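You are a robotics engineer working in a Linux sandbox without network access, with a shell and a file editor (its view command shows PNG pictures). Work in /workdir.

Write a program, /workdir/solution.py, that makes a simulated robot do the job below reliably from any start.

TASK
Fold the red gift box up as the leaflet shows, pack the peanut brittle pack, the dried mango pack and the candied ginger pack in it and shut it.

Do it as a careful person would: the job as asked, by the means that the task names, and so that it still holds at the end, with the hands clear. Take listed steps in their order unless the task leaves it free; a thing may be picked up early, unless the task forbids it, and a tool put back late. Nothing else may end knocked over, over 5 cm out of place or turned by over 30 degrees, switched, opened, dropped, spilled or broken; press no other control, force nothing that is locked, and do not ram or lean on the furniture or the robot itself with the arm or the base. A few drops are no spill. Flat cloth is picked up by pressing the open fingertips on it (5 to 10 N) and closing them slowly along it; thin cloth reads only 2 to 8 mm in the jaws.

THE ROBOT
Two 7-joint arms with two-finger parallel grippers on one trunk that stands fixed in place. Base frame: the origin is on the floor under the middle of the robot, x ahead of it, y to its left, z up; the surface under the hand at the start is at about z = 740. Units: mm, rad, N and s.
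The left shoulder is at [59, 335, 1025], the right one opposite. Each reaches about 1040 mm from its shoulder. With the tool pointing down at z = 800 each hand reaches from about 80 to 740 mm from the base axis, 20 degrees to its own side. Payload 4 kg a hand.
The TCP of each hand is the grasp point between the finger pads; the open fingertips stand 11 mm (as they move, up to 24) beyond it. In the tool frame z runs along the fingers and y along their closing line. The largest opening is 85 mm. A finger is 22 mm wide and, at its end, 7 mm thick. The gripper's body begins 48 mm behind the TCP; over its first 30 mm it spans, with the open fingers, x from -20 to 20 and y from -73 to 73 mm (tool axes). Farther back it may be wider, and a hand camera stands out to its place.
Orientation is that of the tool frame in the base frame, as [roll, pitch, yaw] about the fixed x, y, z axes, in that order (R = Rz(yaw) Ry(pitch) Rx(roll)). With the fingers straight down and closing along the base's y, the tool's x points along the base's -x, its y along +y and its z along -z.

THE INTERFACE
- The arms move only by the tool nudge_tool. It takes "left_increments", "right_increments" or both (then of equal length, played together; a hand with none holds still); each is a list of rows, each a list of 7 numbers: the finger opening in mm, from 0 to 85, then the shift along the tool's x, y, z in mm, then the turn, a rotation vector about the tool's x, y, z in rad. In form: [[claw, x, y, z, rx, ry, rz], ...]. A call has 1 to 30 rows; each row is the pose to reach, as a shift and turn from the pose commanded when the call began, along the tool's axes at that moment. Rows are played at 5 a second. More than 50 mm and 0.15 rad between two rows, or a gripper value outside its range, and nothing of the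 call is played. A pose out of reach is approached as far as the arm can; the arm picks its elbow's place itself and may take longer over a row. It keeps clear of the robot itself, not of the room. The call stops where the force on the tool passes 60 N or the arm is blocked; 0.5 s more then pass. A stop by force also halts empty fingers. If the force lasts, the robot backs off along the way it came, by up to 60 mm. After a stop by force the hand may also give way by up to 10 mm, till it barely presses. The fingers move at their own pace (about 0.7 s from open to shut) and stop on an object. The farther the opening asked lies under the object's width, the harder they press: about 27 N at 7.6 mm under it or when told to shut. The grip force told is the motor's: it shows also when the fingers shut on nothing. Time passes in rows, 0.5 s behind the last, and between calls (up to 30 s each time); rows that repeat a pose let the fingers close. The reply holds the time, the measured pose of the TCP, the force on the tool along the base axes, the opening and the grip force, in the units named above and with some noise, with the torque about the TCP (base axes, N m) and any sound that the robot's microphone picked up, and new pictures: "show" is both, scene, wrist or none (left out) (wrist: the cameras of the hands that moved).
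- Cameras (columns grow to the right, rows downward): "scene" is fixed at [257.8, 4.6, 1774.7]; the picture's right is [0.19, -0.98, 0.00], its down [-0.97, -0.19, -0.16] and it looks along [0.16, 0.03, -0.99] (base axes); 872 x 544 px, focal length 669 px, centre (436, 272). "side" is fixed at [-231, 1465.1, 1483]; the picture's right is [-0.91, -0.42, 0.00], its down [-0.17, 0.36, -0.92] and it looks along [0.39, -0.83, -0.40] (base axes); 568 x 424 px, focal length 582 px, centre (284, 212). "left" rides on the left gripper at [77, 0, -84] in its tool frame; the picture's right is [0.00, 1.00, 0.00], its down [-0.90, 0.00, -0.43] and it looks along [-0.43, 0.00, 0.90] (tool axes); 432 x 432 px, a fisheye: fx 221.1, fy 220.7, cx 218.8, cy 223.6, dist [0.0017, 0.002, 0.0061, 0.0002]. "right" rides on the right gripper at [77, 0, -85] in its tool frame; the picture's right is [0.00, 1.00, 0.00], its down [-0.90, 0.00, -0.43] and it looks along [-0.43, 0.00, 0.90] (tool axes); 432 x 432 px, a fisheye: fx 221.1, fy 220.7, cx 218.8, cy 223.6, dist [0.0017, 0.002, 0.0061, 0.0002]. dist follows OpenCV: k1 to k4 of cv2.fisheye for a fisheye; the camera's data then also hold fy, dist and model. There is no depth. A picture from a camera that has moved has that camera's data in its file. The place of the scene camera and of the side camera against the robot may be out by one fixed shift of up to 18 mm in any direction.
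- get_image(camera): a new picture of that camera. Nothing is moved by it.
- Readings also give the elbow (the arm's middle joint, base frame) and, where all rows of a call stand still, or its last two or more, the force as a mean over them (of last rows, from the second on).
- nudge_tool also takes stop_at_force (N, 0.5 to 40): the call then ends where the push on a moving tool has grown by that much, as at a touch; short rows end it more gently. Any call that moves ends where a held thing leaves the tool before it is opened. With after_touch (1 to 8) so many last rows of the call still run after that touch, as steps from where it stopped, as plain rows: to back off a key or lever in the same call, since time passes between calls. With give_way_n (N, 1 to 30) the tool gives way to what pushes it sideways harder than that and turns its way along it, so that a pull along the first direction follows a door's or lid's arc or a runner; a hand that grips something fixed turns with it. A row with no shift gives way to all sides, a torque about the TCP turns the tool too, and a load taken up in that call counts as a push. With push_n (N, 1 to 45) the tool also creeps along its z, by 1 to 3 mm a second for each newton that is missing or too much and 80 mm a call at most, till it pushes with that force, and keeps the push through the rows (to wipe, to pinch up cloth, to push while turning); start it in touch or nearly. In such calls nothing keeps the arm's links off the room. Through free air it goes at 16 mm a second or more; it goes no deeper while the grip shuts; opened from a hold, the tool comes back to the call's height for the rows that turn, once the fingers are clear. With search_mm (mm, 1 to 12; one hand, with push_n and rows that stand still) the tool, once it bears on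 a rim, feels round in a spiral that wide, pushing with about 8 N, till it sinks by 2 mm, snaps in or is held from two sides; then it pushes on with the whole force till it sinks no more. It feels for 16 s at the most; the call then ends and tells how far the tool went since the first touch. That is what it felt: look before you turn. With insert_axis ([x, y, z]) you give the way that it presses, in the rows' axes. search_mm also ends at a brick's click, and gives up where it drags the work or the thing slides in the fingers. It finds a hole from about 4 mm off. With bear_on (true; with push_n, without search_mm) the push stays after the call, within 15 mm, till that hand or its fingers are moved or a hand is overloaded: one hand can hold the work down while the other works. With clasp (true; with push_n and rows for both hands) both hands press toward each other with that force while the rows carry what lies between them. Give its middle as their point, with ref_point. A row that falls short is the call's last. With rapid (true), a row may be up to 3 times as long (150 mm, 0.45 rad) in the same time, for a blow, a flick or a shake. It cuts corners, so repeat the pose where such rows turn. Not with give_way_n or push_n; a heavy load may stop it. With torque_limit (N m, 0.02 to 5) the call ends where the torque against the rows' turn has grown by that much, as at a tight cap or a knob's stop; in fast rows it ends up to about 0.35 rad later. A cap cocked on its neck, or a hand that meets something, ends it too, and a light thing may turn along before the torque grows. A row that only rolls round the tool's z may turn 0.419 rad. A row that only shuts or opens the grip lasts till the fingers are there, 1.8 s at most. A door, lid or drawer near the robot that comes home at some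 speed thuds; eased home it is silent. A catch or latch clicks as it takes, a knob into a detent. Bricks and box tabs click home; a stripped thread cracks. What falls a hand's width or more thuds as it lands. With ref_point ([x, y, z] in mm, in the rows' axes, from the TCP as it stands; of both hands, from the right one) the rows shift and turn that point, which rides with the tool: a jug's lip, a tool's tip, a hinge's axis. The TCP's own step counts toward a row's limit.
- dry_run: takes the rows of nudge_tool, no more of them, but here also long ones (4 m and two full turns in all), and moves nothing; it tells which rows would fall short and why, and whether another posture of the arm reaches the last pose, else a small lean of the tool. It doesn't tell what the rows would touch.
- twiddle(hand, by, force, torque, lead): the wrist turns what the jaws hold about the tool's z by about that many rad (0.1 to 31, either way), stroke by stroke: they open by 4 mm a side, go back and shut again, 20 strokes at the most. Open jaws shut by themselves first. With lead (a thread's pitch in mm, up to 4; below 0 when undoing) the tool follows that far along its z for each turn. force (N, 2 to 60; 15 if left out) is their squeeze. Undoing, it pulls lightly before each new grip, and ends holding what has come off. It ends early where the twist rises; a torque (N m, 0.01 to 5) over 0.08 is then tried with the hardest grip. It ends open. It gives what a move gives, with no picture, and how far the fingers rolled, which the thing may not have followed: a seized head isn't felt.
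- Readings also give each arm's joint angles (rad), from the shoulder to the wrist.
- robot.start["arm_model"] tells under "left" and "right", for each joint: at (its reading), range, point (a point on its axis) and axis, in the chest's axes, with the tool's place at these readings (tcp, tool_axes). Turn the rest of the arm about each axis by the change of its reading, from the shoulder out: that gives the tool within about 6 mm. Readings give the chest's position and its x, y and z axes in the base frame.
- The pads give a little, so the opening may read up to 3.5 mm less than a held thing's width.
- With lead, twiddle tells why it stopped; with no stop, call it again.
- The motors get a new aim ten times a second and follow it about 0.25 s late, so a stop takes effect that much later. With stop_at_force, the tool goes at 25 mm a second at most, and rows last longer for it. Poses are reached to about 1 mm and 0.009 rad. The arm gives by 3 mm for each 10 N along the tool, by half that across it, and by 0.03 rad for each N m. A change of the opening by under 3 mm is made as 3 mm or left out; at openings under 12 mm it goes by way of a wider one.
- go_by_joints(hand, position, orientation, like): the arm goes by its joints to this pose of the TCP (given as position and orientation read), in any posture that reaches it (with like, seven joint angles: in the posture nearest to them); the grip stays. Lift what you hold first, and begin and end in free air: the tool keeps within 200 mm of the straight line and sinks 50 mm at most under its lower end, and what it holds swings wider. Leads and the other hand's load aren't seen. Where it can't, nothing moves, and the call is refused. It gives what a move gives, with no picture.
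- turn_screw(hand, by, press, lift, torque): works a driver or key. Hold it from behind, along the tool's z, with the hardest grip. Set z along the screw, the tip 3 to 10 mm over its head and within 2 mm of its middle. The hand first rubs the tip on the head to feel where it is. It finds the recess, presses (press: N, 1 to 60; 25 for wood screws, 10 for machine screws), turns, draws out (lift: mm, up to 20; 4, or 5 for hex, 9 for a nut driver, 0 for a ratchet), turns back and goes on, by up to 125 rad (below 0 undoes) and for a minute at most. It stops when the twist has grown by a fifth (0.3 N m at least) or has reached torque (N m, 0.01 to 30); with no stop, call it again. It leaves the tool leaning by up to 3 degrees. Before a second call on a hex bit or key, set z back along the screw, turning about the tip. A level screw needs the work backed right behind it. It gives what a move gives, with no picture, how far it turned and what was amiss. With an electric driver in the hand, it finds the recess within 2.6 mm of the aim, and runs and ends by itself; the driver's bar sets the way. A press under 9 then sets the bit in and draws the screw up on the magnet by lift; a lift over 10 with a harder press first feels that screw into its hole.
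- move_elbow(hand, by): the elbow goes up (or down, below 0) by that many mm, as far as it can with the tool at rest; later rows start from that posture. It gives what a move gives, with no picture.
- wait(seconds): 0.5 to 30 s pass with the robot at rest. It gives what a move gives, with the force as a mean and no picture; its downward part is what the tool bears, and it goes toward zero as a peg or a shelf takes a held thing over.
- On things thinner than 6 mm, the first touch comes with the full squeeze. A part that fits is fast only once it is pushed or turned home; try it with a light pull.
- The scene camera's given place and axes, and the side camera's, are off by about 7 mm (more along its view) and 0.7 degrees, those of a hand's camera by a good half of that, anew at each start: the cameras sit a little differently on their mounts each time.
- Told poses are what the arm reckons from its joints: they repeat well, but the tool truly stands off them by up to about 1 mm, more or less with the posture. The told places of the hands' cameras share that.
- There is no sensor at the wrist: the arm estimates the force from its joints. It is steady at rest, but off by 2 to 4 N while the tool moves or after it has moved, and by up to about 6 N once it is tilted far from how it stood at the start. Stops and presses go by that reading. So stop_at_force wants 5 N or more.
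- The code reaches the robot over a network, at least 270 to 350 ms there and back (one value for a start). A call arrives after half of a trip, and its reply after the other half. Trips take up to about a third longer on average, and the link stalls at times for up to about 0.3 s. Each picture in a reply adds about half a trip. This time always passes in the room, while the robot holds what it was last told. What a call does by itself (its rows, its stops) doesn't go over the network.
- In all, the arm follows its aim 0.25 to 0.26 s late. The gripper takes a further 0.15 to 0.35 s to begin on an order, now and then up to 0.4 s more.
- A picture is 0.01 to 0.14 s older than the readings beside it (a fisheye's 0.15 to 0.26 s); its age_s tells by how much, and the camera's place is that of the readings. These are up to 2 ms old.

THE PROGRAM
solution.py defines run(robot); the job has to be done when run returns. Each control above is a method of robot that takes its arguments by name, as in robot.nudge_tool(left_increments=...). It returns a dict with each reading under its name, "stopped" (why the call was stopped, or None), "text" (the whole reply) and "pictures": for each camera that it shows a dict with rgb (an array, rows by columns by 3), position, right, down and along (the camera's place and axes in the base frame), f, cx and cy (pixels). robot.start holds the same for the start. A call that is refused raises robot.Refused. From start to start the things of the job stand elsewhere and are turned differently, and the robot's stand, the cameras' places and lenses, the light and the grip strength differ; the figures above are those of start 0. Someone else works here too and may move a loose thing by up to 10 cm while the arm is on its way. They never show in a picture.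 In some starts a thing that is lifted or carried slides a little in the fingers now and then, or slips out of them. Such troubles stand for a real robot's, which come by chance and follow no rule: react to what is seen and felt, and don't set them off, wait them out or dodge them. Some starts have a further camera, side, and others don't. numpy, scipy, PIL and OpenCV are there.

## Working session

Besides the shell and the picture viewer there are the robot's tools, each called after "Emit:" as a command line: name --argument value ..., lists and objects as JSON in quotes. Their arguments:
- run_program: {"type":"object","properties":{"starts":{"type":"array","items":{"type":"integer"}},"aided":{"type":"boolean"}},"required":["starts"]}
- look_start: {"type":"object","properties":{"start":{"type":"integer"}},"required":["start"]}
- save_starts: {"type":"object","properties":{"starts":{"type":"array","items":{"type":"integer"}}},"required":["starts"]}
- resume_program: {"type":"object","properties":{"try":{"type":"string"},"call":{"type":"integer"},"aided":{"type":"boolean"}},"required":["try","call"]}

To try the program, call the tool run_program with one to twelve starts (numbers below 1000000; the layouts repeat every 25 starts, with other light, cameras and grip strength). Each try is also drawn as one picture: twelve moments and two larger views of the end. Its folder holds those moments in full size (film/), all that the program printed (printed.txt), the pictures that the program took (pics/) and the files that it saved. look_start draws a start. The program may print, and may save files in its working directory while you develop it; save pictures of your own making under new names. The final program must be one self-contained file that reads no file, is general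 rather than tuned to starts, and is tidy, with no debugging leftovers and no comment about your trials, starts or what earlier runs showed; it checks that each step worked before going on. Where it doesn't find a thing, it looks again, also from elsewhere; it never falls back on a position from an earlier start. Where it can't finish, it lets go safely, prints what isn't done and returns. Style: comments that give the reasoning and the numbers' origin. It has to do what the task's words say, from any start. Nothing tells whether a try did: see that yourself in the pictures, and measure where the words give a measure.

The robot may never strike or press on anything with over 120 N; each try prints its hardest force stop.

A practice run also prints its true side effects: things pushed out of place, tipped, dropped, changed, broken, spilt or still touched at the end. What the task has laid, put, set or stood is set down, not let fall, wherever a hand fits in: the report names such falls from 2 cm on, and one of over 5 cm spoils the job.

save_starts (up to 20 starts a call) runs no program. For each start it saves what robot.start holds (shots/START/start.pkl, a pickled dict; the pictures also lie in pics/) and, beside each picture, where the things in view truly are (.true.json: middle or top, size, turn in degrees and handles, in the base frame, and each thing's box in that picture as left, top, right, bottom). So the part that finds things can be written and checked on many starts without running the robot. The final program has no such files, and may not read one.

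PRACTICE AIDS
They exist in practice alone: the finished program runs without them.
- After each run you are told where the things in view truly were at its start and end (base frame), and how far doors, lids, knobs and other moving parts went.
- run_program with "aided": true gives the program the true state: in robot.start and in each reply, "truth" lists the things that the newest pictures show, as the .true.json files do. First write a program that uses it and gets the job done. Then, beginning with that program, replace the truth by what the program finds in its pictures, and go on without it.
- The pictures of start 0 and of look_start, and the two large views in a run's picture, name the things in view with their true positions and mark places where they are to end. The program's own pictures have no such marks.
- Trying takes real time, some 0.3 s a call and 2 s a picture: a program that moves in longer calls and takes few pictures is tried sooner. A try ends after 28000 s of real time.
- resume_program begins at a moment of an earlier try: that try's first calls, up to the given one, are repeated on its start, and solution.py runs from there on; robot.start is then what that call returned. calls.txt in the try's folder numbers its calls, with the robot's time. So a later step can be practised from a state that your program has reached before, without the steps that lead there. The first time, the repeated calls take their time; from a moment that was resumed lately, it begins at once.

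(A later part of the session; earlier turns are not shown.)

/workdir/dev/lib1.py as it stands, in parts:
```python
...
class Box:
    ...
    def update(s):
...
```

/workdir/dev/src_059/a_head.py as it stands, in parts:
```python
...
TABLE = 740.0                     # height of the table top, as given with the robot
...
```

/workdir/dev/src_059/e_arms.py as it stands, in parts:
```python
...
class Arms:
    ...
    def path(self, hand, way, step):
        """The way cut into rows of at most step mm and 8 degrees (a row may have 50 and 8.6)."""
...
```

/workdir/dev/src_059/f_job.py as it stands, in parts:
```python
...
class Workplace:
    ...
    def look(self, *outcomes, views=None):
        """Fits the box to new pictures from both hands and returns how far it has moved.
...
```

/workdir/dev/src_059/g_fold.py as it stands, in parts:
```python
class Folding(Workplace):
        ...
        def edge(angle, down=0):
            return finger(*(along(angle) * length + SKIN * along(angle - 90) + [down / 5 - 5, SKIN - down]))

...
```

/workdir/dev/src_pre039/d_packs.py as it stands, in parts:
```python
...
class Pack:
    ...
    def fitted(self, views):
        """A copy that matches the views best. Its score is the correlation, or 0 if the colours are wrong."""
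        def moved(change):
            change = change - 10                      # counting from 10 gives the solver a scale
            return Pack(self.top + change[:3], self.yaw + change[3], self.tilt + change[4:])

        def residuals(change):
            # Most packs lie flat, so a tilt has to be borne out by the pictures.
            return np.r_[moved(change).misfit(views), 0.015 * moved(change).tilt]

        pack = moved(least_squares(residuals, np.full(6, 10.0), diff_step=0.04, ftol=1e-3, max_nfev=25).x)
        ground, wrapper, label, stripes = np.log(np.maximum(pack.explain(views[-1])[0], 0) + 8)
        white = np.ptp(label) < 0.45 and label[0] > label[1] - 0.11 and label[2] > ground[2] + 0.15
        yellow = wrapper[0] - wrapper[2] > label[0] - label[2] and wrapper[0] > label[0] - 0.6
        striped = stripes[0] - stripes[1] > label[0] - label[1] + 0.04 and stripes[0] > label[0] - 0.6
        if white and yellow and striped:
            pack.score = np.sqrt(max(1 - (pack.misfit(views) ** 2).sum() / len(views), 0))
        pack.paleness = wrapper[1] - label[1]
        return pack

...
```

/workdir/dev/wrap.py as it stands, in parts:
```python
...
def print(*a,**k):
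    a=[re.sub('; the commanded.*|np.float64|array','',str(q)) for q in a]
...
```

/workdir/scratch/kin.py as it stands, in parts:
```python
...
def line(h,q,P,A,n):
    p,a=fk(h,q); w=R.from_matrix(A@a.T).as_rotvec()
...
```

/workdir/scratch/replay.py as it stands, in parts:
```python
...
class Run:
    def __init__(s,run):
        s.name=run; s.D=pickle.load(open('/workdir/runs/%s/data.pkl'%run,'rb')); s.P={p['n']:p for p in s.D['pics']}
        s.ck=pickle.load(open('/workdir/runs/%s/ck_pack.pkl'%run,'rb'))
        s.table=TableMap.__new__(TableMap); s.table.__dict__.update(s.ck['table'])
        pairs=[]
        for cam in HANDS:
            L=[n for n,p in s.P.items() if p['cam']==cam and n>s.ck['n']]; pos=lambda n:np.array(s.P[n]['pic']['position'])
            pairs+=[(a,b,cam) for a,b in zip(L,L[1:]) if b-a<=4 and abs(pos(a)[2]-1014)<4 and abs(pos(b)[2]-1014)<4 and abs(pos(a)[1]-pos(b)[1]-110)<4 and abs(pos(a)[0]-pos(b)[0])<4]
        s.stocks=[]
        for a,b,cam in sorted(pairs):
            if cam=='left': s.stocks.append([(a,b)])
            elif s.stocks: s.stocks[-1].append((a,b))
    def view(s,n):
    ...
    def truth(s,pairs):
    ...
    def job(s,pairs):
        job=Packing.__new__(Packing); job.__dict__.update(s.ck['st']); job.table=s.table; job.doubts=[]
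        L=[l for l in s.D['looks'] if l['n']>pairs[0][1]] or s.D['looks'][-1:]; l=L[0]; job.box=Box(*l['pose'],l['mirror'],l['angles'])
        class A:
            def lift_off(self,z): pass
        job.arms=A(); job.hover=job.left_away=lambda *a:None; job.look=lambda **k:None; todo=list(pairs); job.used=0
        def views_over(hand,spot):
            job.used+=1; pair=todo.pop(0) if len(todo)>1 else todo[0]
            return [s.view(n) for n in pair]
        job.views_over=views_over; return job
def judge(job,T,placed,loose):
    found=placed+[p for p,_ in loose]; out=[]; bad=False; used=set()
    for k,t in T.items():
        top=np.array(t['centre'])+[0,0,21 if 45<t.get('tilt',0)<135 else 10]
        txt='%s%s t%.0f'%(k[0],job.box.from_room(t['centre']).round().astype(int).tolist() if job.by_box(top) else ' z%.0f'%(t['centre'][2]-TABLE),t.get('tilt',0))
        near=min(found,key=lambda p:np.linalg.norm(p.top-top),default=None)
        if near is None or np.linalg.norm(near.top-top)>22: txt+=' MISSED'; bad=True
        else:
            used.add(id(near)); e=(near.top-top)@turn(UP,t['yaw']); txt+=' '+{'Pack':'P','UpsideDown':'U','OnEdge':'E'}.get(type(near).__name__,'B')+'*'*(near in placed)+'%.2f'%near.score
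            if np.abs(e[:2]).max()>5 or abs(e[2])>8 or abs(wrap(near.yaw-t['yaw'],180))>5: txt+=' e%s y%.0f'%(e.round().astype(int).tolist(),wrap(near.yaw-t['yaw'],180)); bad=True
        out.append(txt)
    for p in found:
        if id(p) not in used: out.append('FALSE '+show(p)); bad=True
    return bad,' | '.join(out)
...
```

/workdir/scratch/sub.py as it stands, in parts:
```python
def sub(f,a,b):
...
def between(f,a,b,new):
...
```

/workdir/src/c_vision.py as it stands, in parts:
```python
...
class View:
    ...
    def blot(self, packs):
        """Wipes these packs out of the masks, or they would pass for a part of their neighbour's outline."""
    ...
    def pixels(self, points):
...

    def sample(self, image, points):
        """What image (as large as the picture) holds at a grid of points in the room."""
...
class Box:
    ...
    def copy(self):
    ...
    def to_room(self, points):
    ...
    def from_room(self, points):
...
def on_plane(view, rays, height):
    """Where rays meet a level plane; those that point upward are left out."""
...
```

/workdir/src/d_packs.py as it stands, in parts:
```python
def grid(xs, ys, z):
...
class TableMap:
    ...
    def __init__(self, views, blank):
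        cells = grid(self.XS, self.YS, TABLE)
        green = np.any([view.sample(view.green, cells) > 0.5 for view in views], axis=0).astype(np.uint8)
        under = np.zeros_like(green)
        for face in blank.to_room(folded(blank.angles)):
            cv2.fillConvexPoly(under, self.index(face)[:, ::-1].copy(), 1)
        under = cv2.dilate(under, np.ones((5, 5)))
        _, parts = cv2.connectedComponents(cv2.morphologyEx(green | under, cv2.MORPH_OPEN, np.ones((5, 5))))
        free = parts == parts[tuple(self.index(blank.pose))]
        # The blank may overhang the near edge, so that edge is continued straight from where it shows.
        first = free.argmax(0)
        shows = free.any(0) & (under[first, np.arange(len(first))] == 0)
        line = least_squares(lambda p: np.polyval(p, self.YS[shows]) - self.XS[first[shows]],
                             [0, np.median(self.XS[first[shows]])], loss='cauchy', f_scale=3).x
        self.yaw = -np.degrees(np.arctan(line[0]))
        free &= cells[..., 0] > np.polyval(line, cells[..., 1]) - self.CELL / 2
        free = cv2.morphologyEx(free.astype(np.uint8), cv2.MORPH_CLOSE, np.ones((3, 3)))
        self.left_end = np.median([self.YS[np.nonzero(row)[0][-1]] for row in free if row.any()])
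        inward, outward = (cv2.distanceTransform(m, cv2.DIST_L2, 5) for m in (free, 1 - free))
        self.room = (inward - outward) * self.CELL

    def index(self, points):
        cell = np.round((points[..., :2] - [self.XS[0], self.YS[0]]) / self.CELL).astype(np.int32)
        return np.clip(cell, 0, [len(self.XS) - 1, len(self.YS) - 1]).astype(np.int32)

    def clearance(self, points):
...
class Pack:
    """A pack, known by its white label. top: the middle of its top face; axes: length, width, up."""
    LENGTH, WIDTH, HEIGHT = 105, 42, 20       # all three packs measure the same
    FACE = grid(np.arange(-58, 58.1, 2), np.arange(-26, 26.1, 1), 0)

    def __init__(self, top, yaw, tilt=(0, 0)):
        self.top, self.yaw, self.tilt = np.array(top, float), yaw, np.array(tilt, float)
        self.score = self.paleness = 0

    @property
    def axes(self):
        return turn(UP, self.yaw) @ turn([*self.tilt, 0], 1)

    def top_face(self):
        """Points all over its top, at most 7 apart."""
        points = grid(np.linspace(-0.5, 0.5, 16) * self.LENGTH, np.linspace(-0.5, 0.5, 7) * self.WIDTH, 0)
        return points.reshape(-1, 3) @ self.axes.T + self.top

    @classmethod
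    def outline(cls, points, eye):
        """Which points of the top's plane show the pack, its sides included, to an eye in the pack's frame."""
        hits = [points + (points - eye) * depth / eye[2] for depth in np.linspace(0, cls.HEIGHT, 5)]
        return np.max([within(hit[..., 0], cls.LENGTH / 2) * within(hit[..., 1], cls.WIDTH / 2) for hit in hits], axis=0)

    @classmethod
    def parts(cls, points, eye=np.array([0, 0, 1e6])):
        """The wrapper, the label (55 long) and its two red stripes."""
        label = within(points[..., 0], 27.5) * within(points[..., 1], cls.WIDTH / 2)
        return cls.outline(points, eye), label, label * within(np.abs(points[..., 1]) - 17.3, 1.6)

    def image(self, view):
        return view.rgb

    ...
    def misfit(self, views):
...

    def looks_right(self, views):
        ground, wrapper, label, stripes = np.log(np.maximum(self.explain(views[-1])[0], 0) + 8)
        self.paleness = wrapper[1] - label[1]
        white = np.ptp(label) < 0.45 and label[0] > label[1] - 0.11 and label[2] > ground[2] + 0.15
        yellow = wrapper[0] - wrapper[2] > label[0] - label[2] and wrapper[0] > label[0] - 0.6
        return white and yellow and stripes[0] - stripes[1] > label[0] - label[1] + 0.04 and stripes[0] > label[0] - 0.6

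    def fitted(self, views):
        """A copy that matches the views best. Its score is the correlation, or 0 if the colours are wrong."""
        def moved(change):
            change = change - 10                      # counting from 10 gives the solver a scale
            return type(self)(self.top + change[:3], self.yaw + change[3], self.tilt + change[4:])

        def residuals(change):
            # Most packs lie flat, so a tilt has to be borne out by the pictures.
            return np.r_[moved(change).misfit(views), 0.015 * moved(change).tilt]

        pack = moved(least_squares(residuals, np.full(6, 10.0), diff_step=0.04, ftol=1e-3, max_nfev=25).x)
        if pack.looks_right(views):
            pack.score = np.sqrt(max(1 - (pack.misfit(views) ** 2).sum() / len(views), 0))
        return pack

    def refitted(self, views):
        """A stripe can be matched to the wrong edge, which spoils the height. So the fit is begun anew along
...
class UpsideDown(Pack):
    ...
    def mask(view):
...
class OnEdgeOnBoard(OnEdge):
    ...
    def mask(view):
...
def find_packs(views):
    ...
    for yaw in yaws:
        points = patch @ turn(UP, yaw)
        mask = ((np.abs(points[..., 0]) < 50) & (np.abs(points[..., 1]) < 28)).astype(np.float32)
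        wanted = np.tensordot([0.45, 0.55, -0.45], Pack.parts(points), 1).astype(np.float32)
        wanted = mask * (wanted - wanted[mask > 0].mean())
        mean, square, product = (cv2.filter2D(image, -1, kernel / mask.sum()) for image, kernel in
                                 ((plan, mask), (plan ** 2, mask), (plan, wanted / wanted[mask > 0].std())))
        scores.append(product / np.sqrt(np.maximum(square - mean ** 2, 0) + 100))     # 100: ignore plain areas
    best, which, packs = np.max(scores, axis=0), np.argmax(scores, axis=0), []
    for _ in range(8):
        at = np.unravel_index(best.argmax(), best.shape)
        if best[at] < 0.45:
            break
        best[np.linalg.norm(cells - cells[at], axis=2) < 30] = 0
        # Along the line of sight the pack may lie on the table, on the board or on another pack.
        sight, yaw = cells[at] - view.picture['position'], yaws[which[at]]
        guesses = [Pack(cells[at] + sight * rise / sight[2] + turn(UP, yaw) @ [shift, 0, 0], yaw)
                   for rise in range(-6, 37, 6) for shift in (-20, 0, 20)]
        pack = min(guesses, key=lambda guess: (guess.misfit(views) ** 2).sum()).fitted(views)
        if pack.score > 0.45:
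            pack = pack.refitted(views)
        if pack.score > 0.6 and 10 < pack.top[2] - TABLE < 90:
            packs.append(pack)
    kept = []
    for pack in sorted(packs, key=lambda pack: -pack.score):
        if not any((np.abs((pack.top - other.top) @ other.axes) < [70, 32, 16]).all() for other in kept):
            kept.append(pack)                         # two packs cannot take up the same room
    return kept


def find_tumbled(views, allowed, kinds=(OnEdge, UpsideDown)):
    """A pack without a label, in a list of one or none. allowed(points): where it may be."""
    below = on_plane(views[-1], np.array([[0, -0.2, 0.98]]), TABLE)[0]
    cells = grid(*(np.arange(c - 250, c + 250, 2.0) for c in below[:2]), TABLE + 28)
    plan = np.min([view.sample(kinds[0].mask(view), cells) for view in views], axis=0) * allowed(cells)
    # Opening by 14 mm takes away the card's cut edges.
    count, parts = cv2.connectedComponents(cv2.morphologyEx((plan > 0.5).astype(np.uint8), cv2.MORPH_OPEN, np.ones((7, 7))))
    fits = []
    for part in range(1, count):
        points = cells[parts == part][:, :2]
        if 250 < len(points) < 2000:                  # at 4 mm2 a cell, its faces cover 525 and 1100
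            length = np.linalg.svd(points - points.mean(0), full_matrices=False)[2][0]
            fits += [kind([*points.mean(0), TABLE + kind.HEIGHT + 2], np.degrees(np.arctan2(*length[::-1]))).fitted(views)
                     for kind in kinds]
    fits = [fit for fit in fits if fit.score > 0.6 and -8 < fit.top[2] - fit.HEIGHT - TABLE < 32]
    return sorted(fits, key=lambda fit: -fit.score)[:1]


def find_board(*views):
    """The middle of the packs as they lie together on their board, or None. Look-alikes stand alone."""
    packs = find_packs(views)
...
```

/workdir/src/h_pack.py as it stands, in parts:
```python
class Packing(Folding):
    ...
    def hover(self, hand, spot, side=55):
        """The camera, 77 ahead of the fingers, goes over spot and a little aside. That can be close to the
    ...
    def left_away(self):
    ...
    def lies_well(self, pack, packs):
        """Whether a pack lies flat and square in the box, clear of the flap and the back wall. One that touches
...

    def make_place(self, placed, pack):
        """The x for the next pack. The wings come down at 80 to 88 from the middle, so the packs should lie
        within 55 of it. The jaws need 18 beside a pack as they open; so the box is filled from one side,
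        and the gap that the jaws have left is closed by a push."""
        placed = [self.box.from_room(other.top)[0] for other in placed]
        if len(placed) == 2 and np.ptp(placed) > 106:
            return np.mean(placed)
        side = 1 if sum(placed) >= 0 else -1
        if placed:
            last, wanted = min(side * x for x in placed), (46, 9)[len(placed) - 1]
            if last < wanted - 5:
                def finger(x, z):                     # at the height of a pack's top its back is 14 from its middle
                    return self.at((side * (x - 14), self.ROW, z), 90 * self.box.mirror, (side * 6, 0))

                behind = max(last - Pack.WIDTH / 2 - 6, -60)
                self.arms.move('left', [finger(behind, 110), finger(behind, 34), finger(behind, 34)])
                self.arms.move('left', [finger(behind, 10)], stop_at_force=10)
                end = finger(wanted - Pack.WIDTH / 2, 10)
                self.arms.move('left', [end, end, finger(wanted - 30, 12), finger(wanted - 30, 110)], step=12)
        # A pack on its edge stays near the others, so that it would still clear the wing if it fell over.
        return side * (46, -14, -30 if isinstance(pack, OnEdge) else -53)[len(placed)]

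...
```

View /workdir/scratch/m.png

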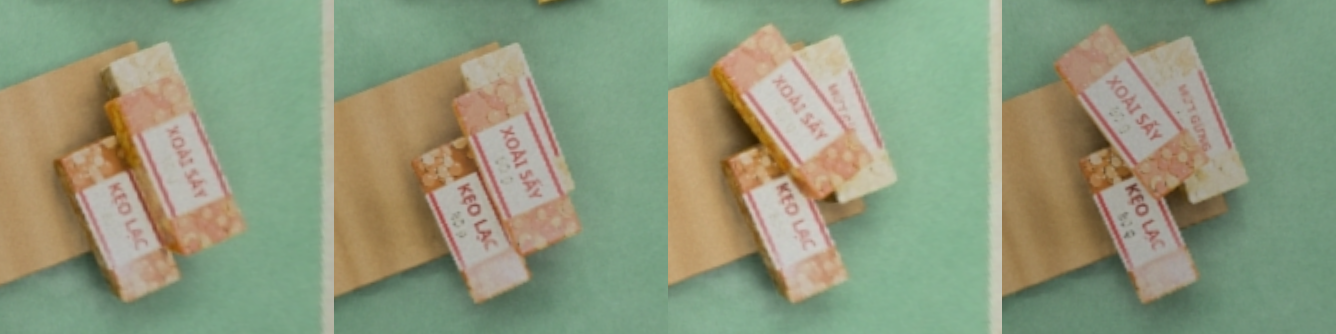

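```bash
cd /workdir && cp -r src dev/src_064 && cat scratch/sub.py && grep -n "find_packs\|find_board\|by_box\|self.missed\|def __init__" src/*.py && sed -n 1,60p src/f_job.py
```

```text
def sub(f,a,b):
    f='/workdir/'+f; s=open(f).read(); assert s.count(a)==1,(f,a[:70],s.count(a)); open(f,'w').write(s.replace(a,b))
def between(f,a,b,new):
    f='/workdir/'+f; s=open(f).read(); i=s.index(a); j=s.index(b,i) if b else len(s); open(f,'w').write(s[:i]+new+s[j:])
src/c_vision.py:6:    def __init__(self, picture, mount):
src/c_vision.py:105:    def __init__(self, x, y, yaw, mirror=1, angles=None):
src/d_packs.py:10:    def __init__(self, views, blank):
src/d_packs.py:50:    def __init__(self, top, yaw, tilt=(0, 0)):
src/d_packs.py:155:def find_packs(views):
src/d_packs.py:212:def find_board(*views):
src/d_packs.py:214:    packs = find_packs(views)
src/e_arms.py:35:    def __init__(self, robot):
src/f_job.py:32:    def __init__(self, robot):
src/f_job.py:73:                self.board = find_board(views[3], views[1])
src/h_pack.py:44:    def by_box(self, points):
src/h_pack.py:58:            return (self.table.clearance(points) > 0) & ~self.by_box(points)
src/h_pack.py:64:        known = [pack for pack in find_packs(views) if self.by_box(pack.top)]
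src/h_pack.py:65:        known += find_tumbled([view.blot(known) for view in views], self.by_box)[:3 - len(known)]
src/h_pack.py:76:            for pack in find_packs(searched[-1]):
src/h_pack.py:190:        height += 40 if self.by_box(pack.top) else abs(pack.axes[2, 0]) * pack.LENGTH / 2


# ---------------------------------------------------------------------------- the job
def along(angle):
    return np.array([cos(angle), sin(angle)])


def on_inner_wall(wall, curl, radius, off=0):
    """(y, z) at radius from the inner wall's crease and off its mid-plane, outward.
    wall: the front wall's angle; curl: that of its two top creases, 7 apart, together."""
    return ([BASE_Y, SKIN] + WALL * along(wall) + 7 * along(wall + curl / 2)
            + radius * along(wall + curl) + off * along(wall + curl - 90))


def on_lid(wall, lid, radius, off=0):
    """(y, z) at radius from the lid's crease and off its mid-plane, outward. wall: the back wall's angle."""
    return [-BASE_Y, SKIN] + (WALL * along(wall) + radius * along(wall + lid) + off * along(wall + lid - 90)) * [-1, 1]


class Workplace:
    """Knows where the box is, and has the moves that several steps share."""
    # Spots in the box frame that must be free table: on the near side and at both ends a finger
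    # slides in under the card's edge, on the far side the knuckles must stay off the leaflet.
    FREE = np.array([(-162, -25, 0), (-149, -192, 0), (0, 205, 0), (0, 270, 0), (90, 185, 0), (-90, 185, 0), (0, -335, 0),
                     (75, -310, 0), (-75, -310, 0), (190, 25, 0), (174, -192, 0), (172, 85, 0), (172, -85, 0)])
    UNDER = grid(np.arange(-100, 101, 50), np.arange(-290, 171, 46), 0).reshape(-1, 3)
    # The wrists' outermost places in the box frame, of the front hand and of the back hand.
    WRISTS = (np.array([(103, 147, 335), (-103, 147, 335), (35, 438, 260), (50, -34, 300), (-50, -34, 300)]),
              np.array([(-103, -147, 335), (-108, -90, 330), (155, -192, 330), (-155, -192, 330), (0, -335, 330),
                        (0, -150, 520), (0, -460, 290)]))

    def __init__(self, robot):
        self.arms = Arms(robot)
        self.box = self.table = self.board = self.front = self.back = None

    def at(self, tip, heading=0, lean=(0, 0), opening=0, toward=(0, 0), thick=0):
        """A pose from box-frame terms. With toward, it is the pad of the jaw on that side, or the point
        thick behind it, that comes to tip."""
        flat = self.box.axes[:2, :2]
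        heading, lean = self.box.pose[2] + self.box.mirror * heading, flat @ lean
        side = np.sign(attitude(heading, lean)[:2, 1] @ flat @ toward)
        return tip_pose(self.box.to_room(tip), heading, lean, opening, side * (opening / 2 + thick))

    def lag(self, hand):
        """How far the hand is held back from its aim, in the box frame."""
        return (self.arms.measured(hand) - self.arms.aim[hand])[:3] @ self.box.axes

    def survey(self):
        """Finds the blank, the table's free room and the packs, and calibrates the hand cameras on the blank."""
        arms = self.arms
        arms.lift_off(1070)                           # over the leaflet's top
        for hand, y in zip(HANDS, (300, -180)):
            arms.unwind(hand, (440, y, 1060))
        for x, y in ((440, 60), (440, 60), (360, 160), (520, -60)):
            arms.go({hand: [np.array([x, y + dy, 1060, 0, 0, 0, 85.0])] for hand, dy in zip(HANDS, (240, -240))})
            views = [arms.view(hand) for hand in HANDS]
            box = search_box(views, [Box(0, 0, yaw, mirror) for mirror in (1, -1) for yaw in (-60, -20, 20, 60)])
            if box is None or box.cost(views) > 0.45:
                continue
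            # Seen from three headings, a camera's own error cannot pass for a shift of the blank.
```

```bash
cd /workdir && sed -n 60,82p src/f_job.py && PYTHONPATH=scratch python3 - <<'EOF'
from sub import *
f='src/d_packs.py'
sub(f,"""        line = least_squares(lambda p: np.polyval(p, self.YS[shows]) - self.XS[first[shows]],
                             [0, np.median(self.XS[first[shows]])], loss='cauchy', f_scale=3).x
        self.yaw = -np.degrees(np.arctan(line[0]))
        free &= cells[..., 0] > np.polyval(line, cells[..., 1]) - self.CELL / 2
""","""        self.edge = least_squares(lambda p: np.polyval(p, self.YS[shows]) - self.XS[first[shows]],
                                  [0, np.median(self.XS[first[shows]])], loss='cauchy', f_scale=3).x
        self.yaw = -np.degrees(np.arctan(self.edge[0]))
        free &= self.past_edge(cells) > -self.CELL / 2
""")
sub(f,"""    def index(self, points):
""","""    def past_edge(self, points):
        return points[..., 0] - np.polyval(self.edge, points[..., 1])

    def index(self, points):
""")
sub(f,"""    def top_face(self):
""","""    @property
    def rise(self):
        return self.top[2] - self.HEIGHT - TABLE

    @property
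    def stacked(self):
        \"\"\"Whether it lies higher than the board (8 thick) would explain: on another pack, or on a wall.\"\"\"
        return self.rise > 18

    @property
    def convincing(self):
        \"\"\"Packs score 0.7 to 0.95, but 0.15 less with other packs for a background.\"\"\"
        return self.score > (0.5 if self.stacked else 0.6) and -10 < self.rise < 70

    def top_face(self):
""")
sub(f,"""    def looks_right(self, views):
        ground,""","""    def correlation(self, views):
        return np.sqrt(max(1 - (self.misfit(views) ** 2).sum() / len(views), 0))

    def looks_right(self, views):
        ground,""")
sub(f,"""        if pack.looks_right(views):
            pack.score = np.sqrt(max(1 - (pack.misfit(views) ** 2).sum() / len(views), 0))
""","""        pack.score = pack.correlation(views) * pack.looks_right(views)
""")
sub(f,"""def find_packs(views):
    \"\"\"All packs that the last view shows; the other views serve to tell how high they lie.\"\"\"""",
"""def find_packs(views, allowed):
    \"\"\"All packs that the last view shows; the other views serve to tell how high they lie.
    allowed(points): where they may be.\"\"\"""")
sub(f,"best, which, packs = np.max(scores, axis=0), np.argmax(scores, axis=0), []","best, which, packs = np.max(scores, axis=0) * allowed(cells), np.argmax(scores, axis=0), []")
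sub(f,"""        if pack.score > 0.45:
            pack = pack.refitted(views)
        if pack.score > 0.6 and 10 < pack.top[2] - TABLE < 90:
""","""        if pack.score > 0.45 or pack.stacked and pack.correlation(views) > 0.45:
            pack = pack.refitted(views)
        if pack.convincing and allowed(pack.top):
""")
between(f,"def find_tumbled","def find_board",'''def find_tumbled(views, allowed, kinds=(OnEdge, UpsideDown)):
    """Packs that show no label, the likeliest first."""
    below = on_plane(views[-1], np.array([[0, -0.2, 0.98]]), TABLE)[0]
    cells = grid(*(np.arange(c - 250, c + 250, 2.0) for c in below[:2]), TABLE + PLAN)
    plan = np.min([view.sample(kinds[0].mask(view), cells) for view in views], axis=0) * allowed(cells)
    # Opening by 14 mm takes away the card's cut edges.
    count, parts = cv2.connectedComponents(cv2.morphologyEx((plan > 0.5).astype(np.uint8), cv2.MORPH_OPEN, np.ones((7, 7))))
    packs = []
    for part in range(1, count):
        points = cells[parts == part][:, :2]
        if 250 < len(points) < 2000:                  # at 4 mm2 a cell, its faces cover 525 and 1100
            length = np.linalg.svd(points - points.mean(0), full_matrices=False)[2][0]
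            fits = [kind([*points.mean(0), TABLE + kind.HEIGHT + 2], np.degrees(np.arctan2(*length[::-1]))).fitted(views)
                    for kind in kinds]
            fits = [fit for fit in fits if fit.score > 0.6 and -8 < fit.rise < 32 and allowed(fit.top)]
            packs += sorted(fits, key=lambda fit: -fit.score)[:1]
    return sorted(packs, key=lambda pack: -pack.score)


'''.replace('PLAN','28'))
sub(f,"""def find_board(*views):
""","""def find_board(views, table):
""")
sub(f,"""    packs = find_packs(views)
""","""    packs = [pack for pack in find_packs(views, lambda points: table.past_edge(points) > 0) if not pack.stacked]
""")
f='src/h_pack.py'
between(f,"    def by_box","    def make_place",'''    def near_box(self, points, reach=150):
        """In the box, on its walls or leaning on them."""
        return np.abs(self.box.from_room(points)[..., :2]).max(-1) < reach

    def doubts(self, pack):
        """How often a pick has failed right there. A half-hidden pack, or a pattern like one, can deceive."""
        return sum(type(other) is type(pack) and np.linalg.norm(other.top - pack.top) < 15 for other in self.missed)

    def take_stock(self):
        """Returns the packs that are in place, and the others with the views that show them."""
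        arms, middle, found = self.arms, self.box.to_room((0, 0, 0)), {}
        # If the survey showed no packs, the search begins in the middle of the right hand's part of the table.
        board = middle + [0, -470, 0] if self.board is None else self.board

        def by_box(points):
            return self.near_box(points) & (self.table.past_edge(points) > 10)

        def by_board(points):                         # it is 220 long, and may have been moved
            return (np.linalg.norm((points - board)[..., :2], axis=-1) < 160) & (self.table.past_edge(points) > 10)

        def on_table(points):
            return (self.table.clearance(points) > 0) & (self.table.past_edge(points) > 10) & ~self.near_box(points, 100)

        def missing():
            return 3 - sum(not self.doubts(pack) for pack in found)

        def add(packs, views):
            found.update({pack: views for pack in packs if all(np.linalg.norm(pack.top - other.top) > 17 for other in found)})

        arms.lift_off(TABLE + 105)
        self.hover('right', board)
        views = self.views_over('left', middle)
        self.look(views=views)
        add(find_packs(views, by_box), views)
        add(find_tumbled([view.blot(found) for view in views], by_box)[:max(missing(), 0)], views)
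        placed, searched = [pack for pack in found if self.lies_well(pack, found)], []
        # One that lies amiss in the box goes first, as it takes up room that another pack would need.
        if all(pack in placed or self.doubts(pack) for pack in found):
            # A pack that has slipped lies somewhere between the board and the box. One on top of others hides them.
            for spot in (board, (board + middle) / 2, board + [-60, -110, 0], board + [50, 0, 0]):
                if missing() <= 0 or any(pack.stacked and not self.doubts(pack) for pack in found):
                    break
                self.left_away()
                searched.append(self.views_over('right', spot))
                add(find_packs(searched[-1], lambda points: by_board(points) | on_table(points)), searched[-1])
            else:
                tumbled = [(pack, views) for views in searched for pack in
                           find_tumbled([view.blot(found) for view in views], on_table)
                           + find_tumbled(views, by_board, [OnEdgeOnBoard])]
                for pack, views in sorted(tumbled, key=lambda pair: -pair[0].score):
                    add([pack][:max(missing(), 0)], views)
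        loose = sorted((pack for pack in found if pack not in placed), key=lambda pack: (self.doubts(pack), -pack.score))
        return placed, [(pack, found[pack]) for pack in loose]

''')
sub(f,"self.by_box(pack.top) else","self.near_box(pack.top) else")
EOF
sed -i 's/job.by_box/job.near_box/; s/job.doubts=\[\]/job.missed=[]/' scratch/replay.py
python3 - <<'EOF'
s=open('/workdir/scratch/replay.py').read()
s=s.replace("        pairs=[]\n","        if 'edge' not in s.ck['table']:\n            t=s.table; first=(t.room>0).argmax(0); ok=(t.room>0).any(0); t.edge=least_squares(lambda p:np.polyval(p,t.YS[ok])-t.XS[first[ok]],[0,np.median(t.XS[first[ok]])],loss='cauchy',f_scale=3).x\n        pairs=[]\n")
open('/workdir/scratch/replay.py','w').write(s)
EOF
export OMP_NUM_THREADS=1 OPENBLAS_NUM_THREADS=1; time python3 scratch/replay.py '064*' 2>&1 | cut -c1-220
```

```text
            # Seen from three headings, a camera's own error cannot pass for a shift of the blank.
            middle = box.to_room((0, -60, 0))
            for z, heading in ((930, 90), (860, 0), (900, -90)):
                arms.go({hand: [np.array([middle[0] - 20, middle[1] + dy, z, heading, 0, 0, 85])]
                         for hand, dy in zip(HANDS, (190, -190))})
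                views += [arms.view(hand) for hand in HANDS]
            box = box.fitted(views, mounts=list(arms.mounts.values()))
            if max(box.cost([view]) for view in views) < 0.2:     # else it was moved between the views
                box.pose[2] = wrap(box.pose[2])
                if abs(box.pose[2]) > 90:
                    box = Box(*box.pose[:2], wrap(box.pose[2], 180), -box.mirror)
                self.box, self.table = box, TableMap(views, box)
                self.front, self.back = HANDS[::box.mirror]
                self.board = find_board(views[3], views[1])
                return
            for mount in arms.mounts.values():
                mount[:] = 0
        raise Failed('the flat box was not found')

    def look(self, *outcomes, views=None):
        """Fits the box to new pictures from both hands and returns how far it has moved.
        outcomes: crease angles that the last action may have left, the likeliest first."""
        views = views or [self.arms.view(hand) for hand in HANDS]
! 064205 c59 2/2 p z18 t0 P0.77 | d z18 t0 P0.80 | c z18 t0 P0.72 | FALSE Pack[552, -268, 785] y23 t[-1, 1] 0.60
! 064205 c79 2/2 p z18 t0 P0.79 | d z25 t17 P0.77 e[-7, 2, 6] y0 | c z18 t0 P0.71
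! 064205 c111 2/5 p z18 t0 P0.62 e[1, -1, -5] y6 | d z38 t0 P0.67 | c z18 t0 MISSED
! 064205 c140 2/5 p z18 t0 P0.76 | d z38 t0 P0.68 | c z18 t0 MISSED
  064205 c162 2/2 p z18 t0 P0.80 | d z25 t17 P0.72 | c z18 t0 P0.68
  064205 c176 2/2 p z18 t0 P0.79 | d z24 t16 P0.73 | c z18 t0 P0.74
! 064205 c208 2/5 p z18 t0 MISSED | d z38 t0 P0.58 | c z18 t0 MISSED
! 064205 c313 2/2 p[-13, -8, 13] t0 P*0.92 | d[49, -12, 13] t0 P*0.93 | c z18 t0 P0.67 e[-5, -2, 5] y1
! 064209 c25 2/2 p z18 t0 P0.82 | d z18 t0 P0.83 | c z18 t0 P0.75 | FALSE Pack[275, 71, 799] y-87 t[-4, -2] 0.64 | FALSE Pack[280, -75, 807] y-88 t[1, -1] 0.53
! 064209 c44 1/2 p z18 t0 MISSED | d z18 t0 MISSED | c z18 t0 MISSED | FALSE Pack[261, 175, 798] y-91 t[1, 2] 0.57
! 064209 c58 2/2 p z18 t0 P0.79 | d z18 t0 P0.82 | c z18 t0 P0.75 | FALSE Pack[251, 108, 775] y-90 t[1, 1] 0.66
! 064209 c78 2/2 p z10 t180 MISSED | d z18 t0 P0.83 | c z18 t0 P0.77 | FALSE Pack[256, 99, 780] y-90 t[1, 1] 0.65 | FALSE Pack[282, -76, 810] y-88 t[2, -1] 0.52
! 064209 c137 2/2 p z10 t180 MISSED | d z18 t0 P0.84 | c z18 t0 P0.75 | FALSE Pack[260, 96, 783] y-89 t[-3, -1] 0.65 | FALSE Pack[278, -74, 804] y-88 t[1, 0] 0.53
! 064209 c189 2/4 p z10 t180 MISSED | d z10 t180 MISSED | c z18 t0 P0.84 | FALSE Pack[256, 98, 780] y-90 t[1, 1] 0.65 | FALSE Pack[280, -76, 807] y-88 t[1, -1] 0.52
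! 064209 c320 2/5 p z10 t180 MISSED | d z10 t180 MISSED | c[48, -8, 13] t0 P*0.97 | FALSE Pack[273, 71, 798] y-87 t[-3, -2] 0.64 | FALSE Pack[280, -76, 807] y-88 t[2, -1] 0.53
! 064214 c121 4/4 p z29 t90 MISSED | d z18 t0 P0.88 | c z18 t0 P0.75 | FALSE Pack[523, -166, 759] y-68 t[-1, 0] 0.64
! 064214 c136 2/2 p z18 t0 P0.74 e[0, 1, -11] y0 | d z18 t0 P0.85 | c z18 t0 P0.76 e[-1, 3, -9] y1
! 064214 c150 2/2 p z18 t0 P0.79 | d z18 t0 P0.88 | c z18 t0 P0.75 e[-1, 3, -10] y1
! 064214 c182 2/5 p z18 t0 MISSED | d z38 t0 P0.70 | c z18 t0 MISSED
! 064217 c57 5/5 p z29 t90 B0.79 e[4, -3, 2] y5 | d z18 t0 P0.78 | c z18 t0 P0.77
  064217 c107 5/5 p z29 t90 B0.79 | d z18 t0 P0.79 | c z18 t0 P0.76
! 064217 c139 5/5 p z29 t90 B0.84 e[5, -2, -8] y3 | d z10 t180 U0.82 | c z18 t0 P0.77
! 064217 c165 3/5 p z29 t90 MISSED | d z10 t180 MISSED | c z18 t0 P0.78 | FALSE Pack[342, -144, 785] y-75 t[0, 0] 0.56
  064217 c200 5/5 p z29 t90 B0.94 | d z10 t180 U0.81 | c[47, -8, 13] t0 P*0.95
  064217 c236 5/5 p[-15, -15, 24] t90 E*0.99 | d z10 t180 U0.82 | c[47, -8, 13] t0 P*0.95
  064217 c277 1/5 p[1, -15, 24] t90 E*0.81 | d[-57, -9, 13] t180 U*0.99 | c[47, -8, 13] t0 P*0.93
39 stocks
real	4m0.879s
user	6m37.136s
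sys	0m0.734s
```

```bash
cd /workdir && export OMP_NUM_THREADS=1 OPENBLAS_NUM_THREADS=1; python3 - <<'EOF'
import sys; sys.path.insert(0,'/workdir/scratch')
from replay import *
ims=[]
for name,c,ph in (('064_start209',78,[((256,99,780),-90),((282,-76,810),-88)]),('064_start217',165,[((342,-144,785),-75)]),('064_start214',121,[((523,-166,759),-68)])):
    run=Run(name); st=[s for s in run.stocks if s[-1][1]==c][0]; print(name,run.table.edge,run.job(st).box.pose,st)
    n=st[2 if c==165 else 1][1]; v=run.view(n); im=v.rgb[...,::-1].astype(np.uint8).copy()
    for top,yaw in ph:
        p=Pack(top,yaw); q=np.array([[-52,-21,0],[52,-21,0],[52,21,0],[-52,21,0]])@p.axes.T+p.top; cv2.polylines(im,[v.pixels(q).round().astype(np.int32)],True,(255,0,0),1)
    ims.append(im)
cv2.imwrite('scratch/m.png',np.hstack(ims))
EOF
```

```text
064_start209 [  0.  199.4] [391.4 238.6 -17.1] [(71, 73), (76, 78)]
064_start217 [  0.  253.1] [433.4 311.4 -11. ] [(146, 148), (151, 153), (155, 157), (159, 161), (163, 165)]
064_start214 [ -0.  302.9] [434.5 214.2 -19.8] [(106, 108), (111, 113), (115, 117), (119, 121)]
```

View /workdir/scratch/m.png

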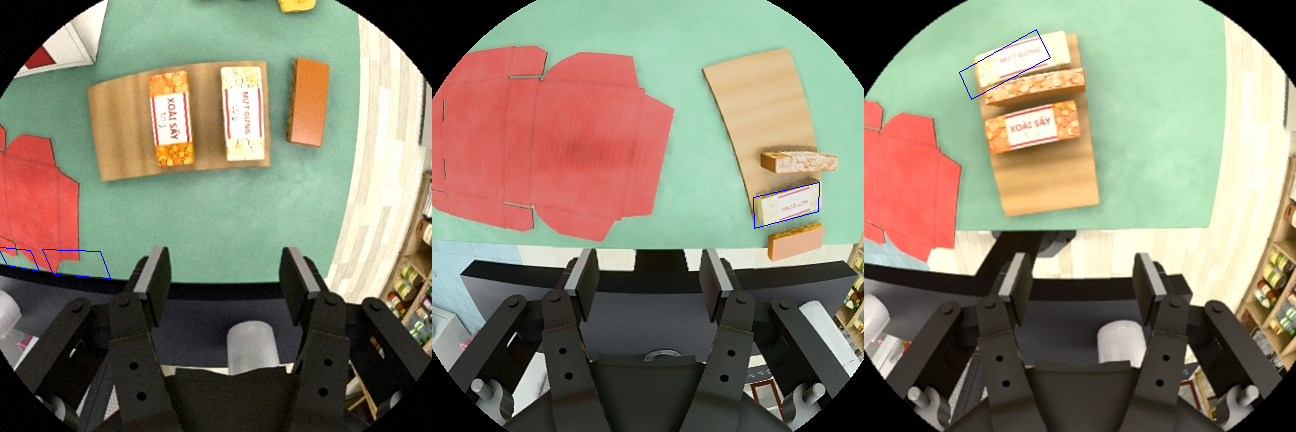

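```bash
cd /workdir && export OMP_NUM_THREADS=1 OPENBLAS_NUM_THREADS=1; cat > scratch/evgreen.py <<'EOF'
import sys; sys.path.insert(0,'/workdir/scratch')
from replay import *
def one(name):
    run=Run(name); real=[]; fake=[]
    for st in run.stocks[:4]:
        for a,b in st[:2]:
            V=[run.view(a),run.view(b)]; T=run.truth([(a,b)])
            for p in find_packs(V,lambda q:run.table.past_edge(q)>10):
                q=p.top_face()[None]; g=[V[-1].sample(m,q).mean() for m in (V[-1].green,V[-1].red)]
                ok=min([np.linalg.norm(p.top-t['centre']-[0,0,10]) for t in T.values()] or [0 if p.score>0.68 else 99])<14
                (real if ok else fake).append((*g,p.score,p.rise))
    return name,np.array(real),np.array(fake)
if __name__=='__main__':
    from multiprocessing import Pool
    cv2.setNumThreads(1); np.set_printoptions(precision=2)
    names=[r.split('/')[-2] for g in sys.argv[1].split(',') for r in sorted(glob.glob('/workdir/runs/%s/ck_pack.pkl'%g))]
    for name,real,fake in Pool(2).imap(one,names):
        if len(real): print(name,len(real),'max',real.max(0),'minscore %.2f'%real[:,2].min(),'FAKE',' '.join(str(f) for f in fake[:4]),flush=True)
EOF
time python3 scratch/evgreen.py '064*,054*,053*'
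```

```text
064_start205 12 max [ 0.06  0.    0.81 20.73] minscore 0.71 FAKE [ 0.16  0.    0.6  24.54]
064_start209 11 max [ 0.01  0.    0.83 11.54] minscore 0.75 FAKE [0.48 0.4  0.6  4.31] [ 0.    0.    0.63 15.68] [0.48 0.43 0.6  2.79] [ 0.57  0.33  0.57 38.31]
064_start214 12 max [0.02 0.   0.87 9.66] minscore 0.78 FAKE 
064_start217 9 max [ 0.08  0.    0.84 15.88] minscore 0.76 FAKE 
054_start102 12 max [0.   0.05 0.96 8.37] minscore 0.83 FAKE [ 0.44  0.25  0.64 47.13] [ 0.44  0.25  0.64 46.67] [ 0.4   0.28  0.64 43.47] [ 0.35  0.33  0.62 43.74]
054_start104 13 max [0.01 0.1  0.94 9.26] minscore 0.75 FAKE [ 0.53  0.    0.56 55.08] [ 0.54  0.    0.59 64.57] [ 0.53  0.    0.57 52.23]
054_start105 12 max [ 0.01  0.09  0.94 10.16] minscore 0.74 FAKE 
054_start113 12 max [ 0.02  0.09  0.96 10.14] minscore 0.80 FAKE 
054_start116 15 max [0.01 0.12 0.96 8.  ] minscore 0.60 FAKE [ 0.09  0.    0.7  25.74] [ 0.1   0.    0.69 25.72] [ 0.08  0.    0.7  24.55]
054_start118 12 max [ 0.    0.1   0.94 10.42] minscore 0.84 FAKE 
054_start121 12 max [ 0.03  0.1   0.96 11.6 ] minscore 0.74 FAKE 
054_start123 9 max [ 0.    0.08  0.96 13.48] minscore 0.78 FAKE 
053_start68 12 max [ 0.    0.08  0.96 10.7 ] minscore 0.84 FAKE 
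053_start71 12 max [0.01 0.07 0.96 9.91] minscore 0.76 FAKE 
053_start79 12 max [ 0.14  0.11  0.95 15.07] minscore 0.77 FAKE [ 0.    0.    0.62 14.58] [ 0.54  0.    0.57 63.36] [ 0.54  0.    0.57 67.19]
053_start80 12 max [0.   0.09 0.96 9.46] minscore 0.78 FAKE [ 0.06  0.    0.66 25.67]
053_start88 12 max [0.02 0.12 0.95 9.85] minscore 0.77 FAKE [ 0.19  0.42  0.72 16.37] [ 0.21  0.43  0.74 24.54] [ 0.22  0.36  0.73 31.18] [ 0.06  0.01  0.58 25.  ]
053_start98 12 max [0.   0.14 0.95 9.13] minscore 0.80 FAKE 
real	5m40.130s
user	10m56.686s
sys	0m1.417s
```

```bash
cd /workdir && PYTHONPATH=scratch python3 - <<'EOF'
from sub import *
f='src/d_packs.py'
between(f,"    @property\n    def convincing","    def top_face","")
sub(f,"""    @classmethod
    def outline(""","""    def clashes(self, other, view):
        \"\"\"Two packs cannot take up the same room, nor show their middles at the same spot of a picture.\"\"\"
        same_room = np.abs((self.top - other.top) @ other.axes) < [70, (self.WIDTH + other.WIDTH) / 2 - 10, 16]
        return same_room.all() or np.linalg.norm(view.pixels(self.top) - view.pixels(other.top)) < 12

    @classmethod
    def outline(""")
sub(f,"""        return white and yellow and stripes[0] - stripes[1] > label[0] - label[1] + 0.04 and stripes[0] > label[0] - 0.6
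""","""        striped = stripes[0] - stripes[1] > label[0] - label[1] + 0.04 and stripes[0] > label[0] - 0.6
        # A patchwork of card and table can have the same mean colours.
        bare = views[-1].sample(views[-1].red | views[-1].green, self.top_face()[None]).mean()
        return white and yellow and striped and bare < 0.35
""")
between(f,"        if pack.convincing and allowed","def find_tumbled","""        # Packs score 0.7 to 0.95, but 0.15 less with other packs for a background.
        if pack.score > (0.52 if pack.stacked else 0.6) and -10 < pack.rise < 70 and allowed(pack.top):
            packs.append(pack)
    return unclashed(packs, view)


def unclashed(packs, view, known=()):
    kept = []
    for pack in sorted(packs, key=lambda pack: -pack.score):
        if not any(pack.clashes(other, view) for other in [*known, *kept]):
            kept.append(pack)
    return kept


""")
sub(f,"""def find_board(views, table):
""","""def find_board(*views):
""")
sub(f,"""    packs = [pack for pack in find_packs(views, lambda points: table.past_edge(points) > 0) if not pack.stacked]
""","""    packs = [pack for pack in find_packs(views) if pack.score > 0.6]
""")
sub(f,"def find_packs(views, allowed):","def find_packs(views, allowed=lambda points: True):")
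f='src/h_pack.py'
sub(f,"""        \"\"\"How often a pick has failed right there. A half-hidden pack, or a pattern like one, can deceive.\"\"\"
        return sum(type(other) is type(pack) and np.linalg.norm(other.top - pack.top) < 15 for other in self.missed)
""","""        \"\"\"A half-hidden pack can deceive. So a poor match counts against a find, as does each failed pick right there.\"\"\"
        return (pack.score < 0.6) + sum(type(other) is type(pack) and np.linalg.norm(other.top - pack.top) < 15
                                        for other in self.missed)
""")
sub(f,"""            found.update({pack: views for pack in packs if all(np.linalg.norm(pack.top - other.top) > 17 for other in found)})
""","""            sure = [pack for pack in found if not self.doubts(pack)]
            found.update(dict.fromkeys(unclashed(packs, views[-1], sure), views))
""")
sub(f,"""        return placed, [(pack, found[pack]) for pack in loose]
""","""        return placed, [(pack, found[pack]) for pack in loose[:max(3 - len(placed), 0)]]
""")
EOF
export OMP_NUM_THREADS=1 OPENBLAS_NUM_THREADS=1; time python3 scratch/replay.py '054*,053*' 2>&1 | cut -c1-220
```

```text
! 054104 c218 1/2 p[31, 140, 10] t0 P0.86 | d z18 t0 MISSED | c z18 t0 MISSED
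61 stocks
real	5m15.369s
user	9m59.162s
sys	0m0.788s
```

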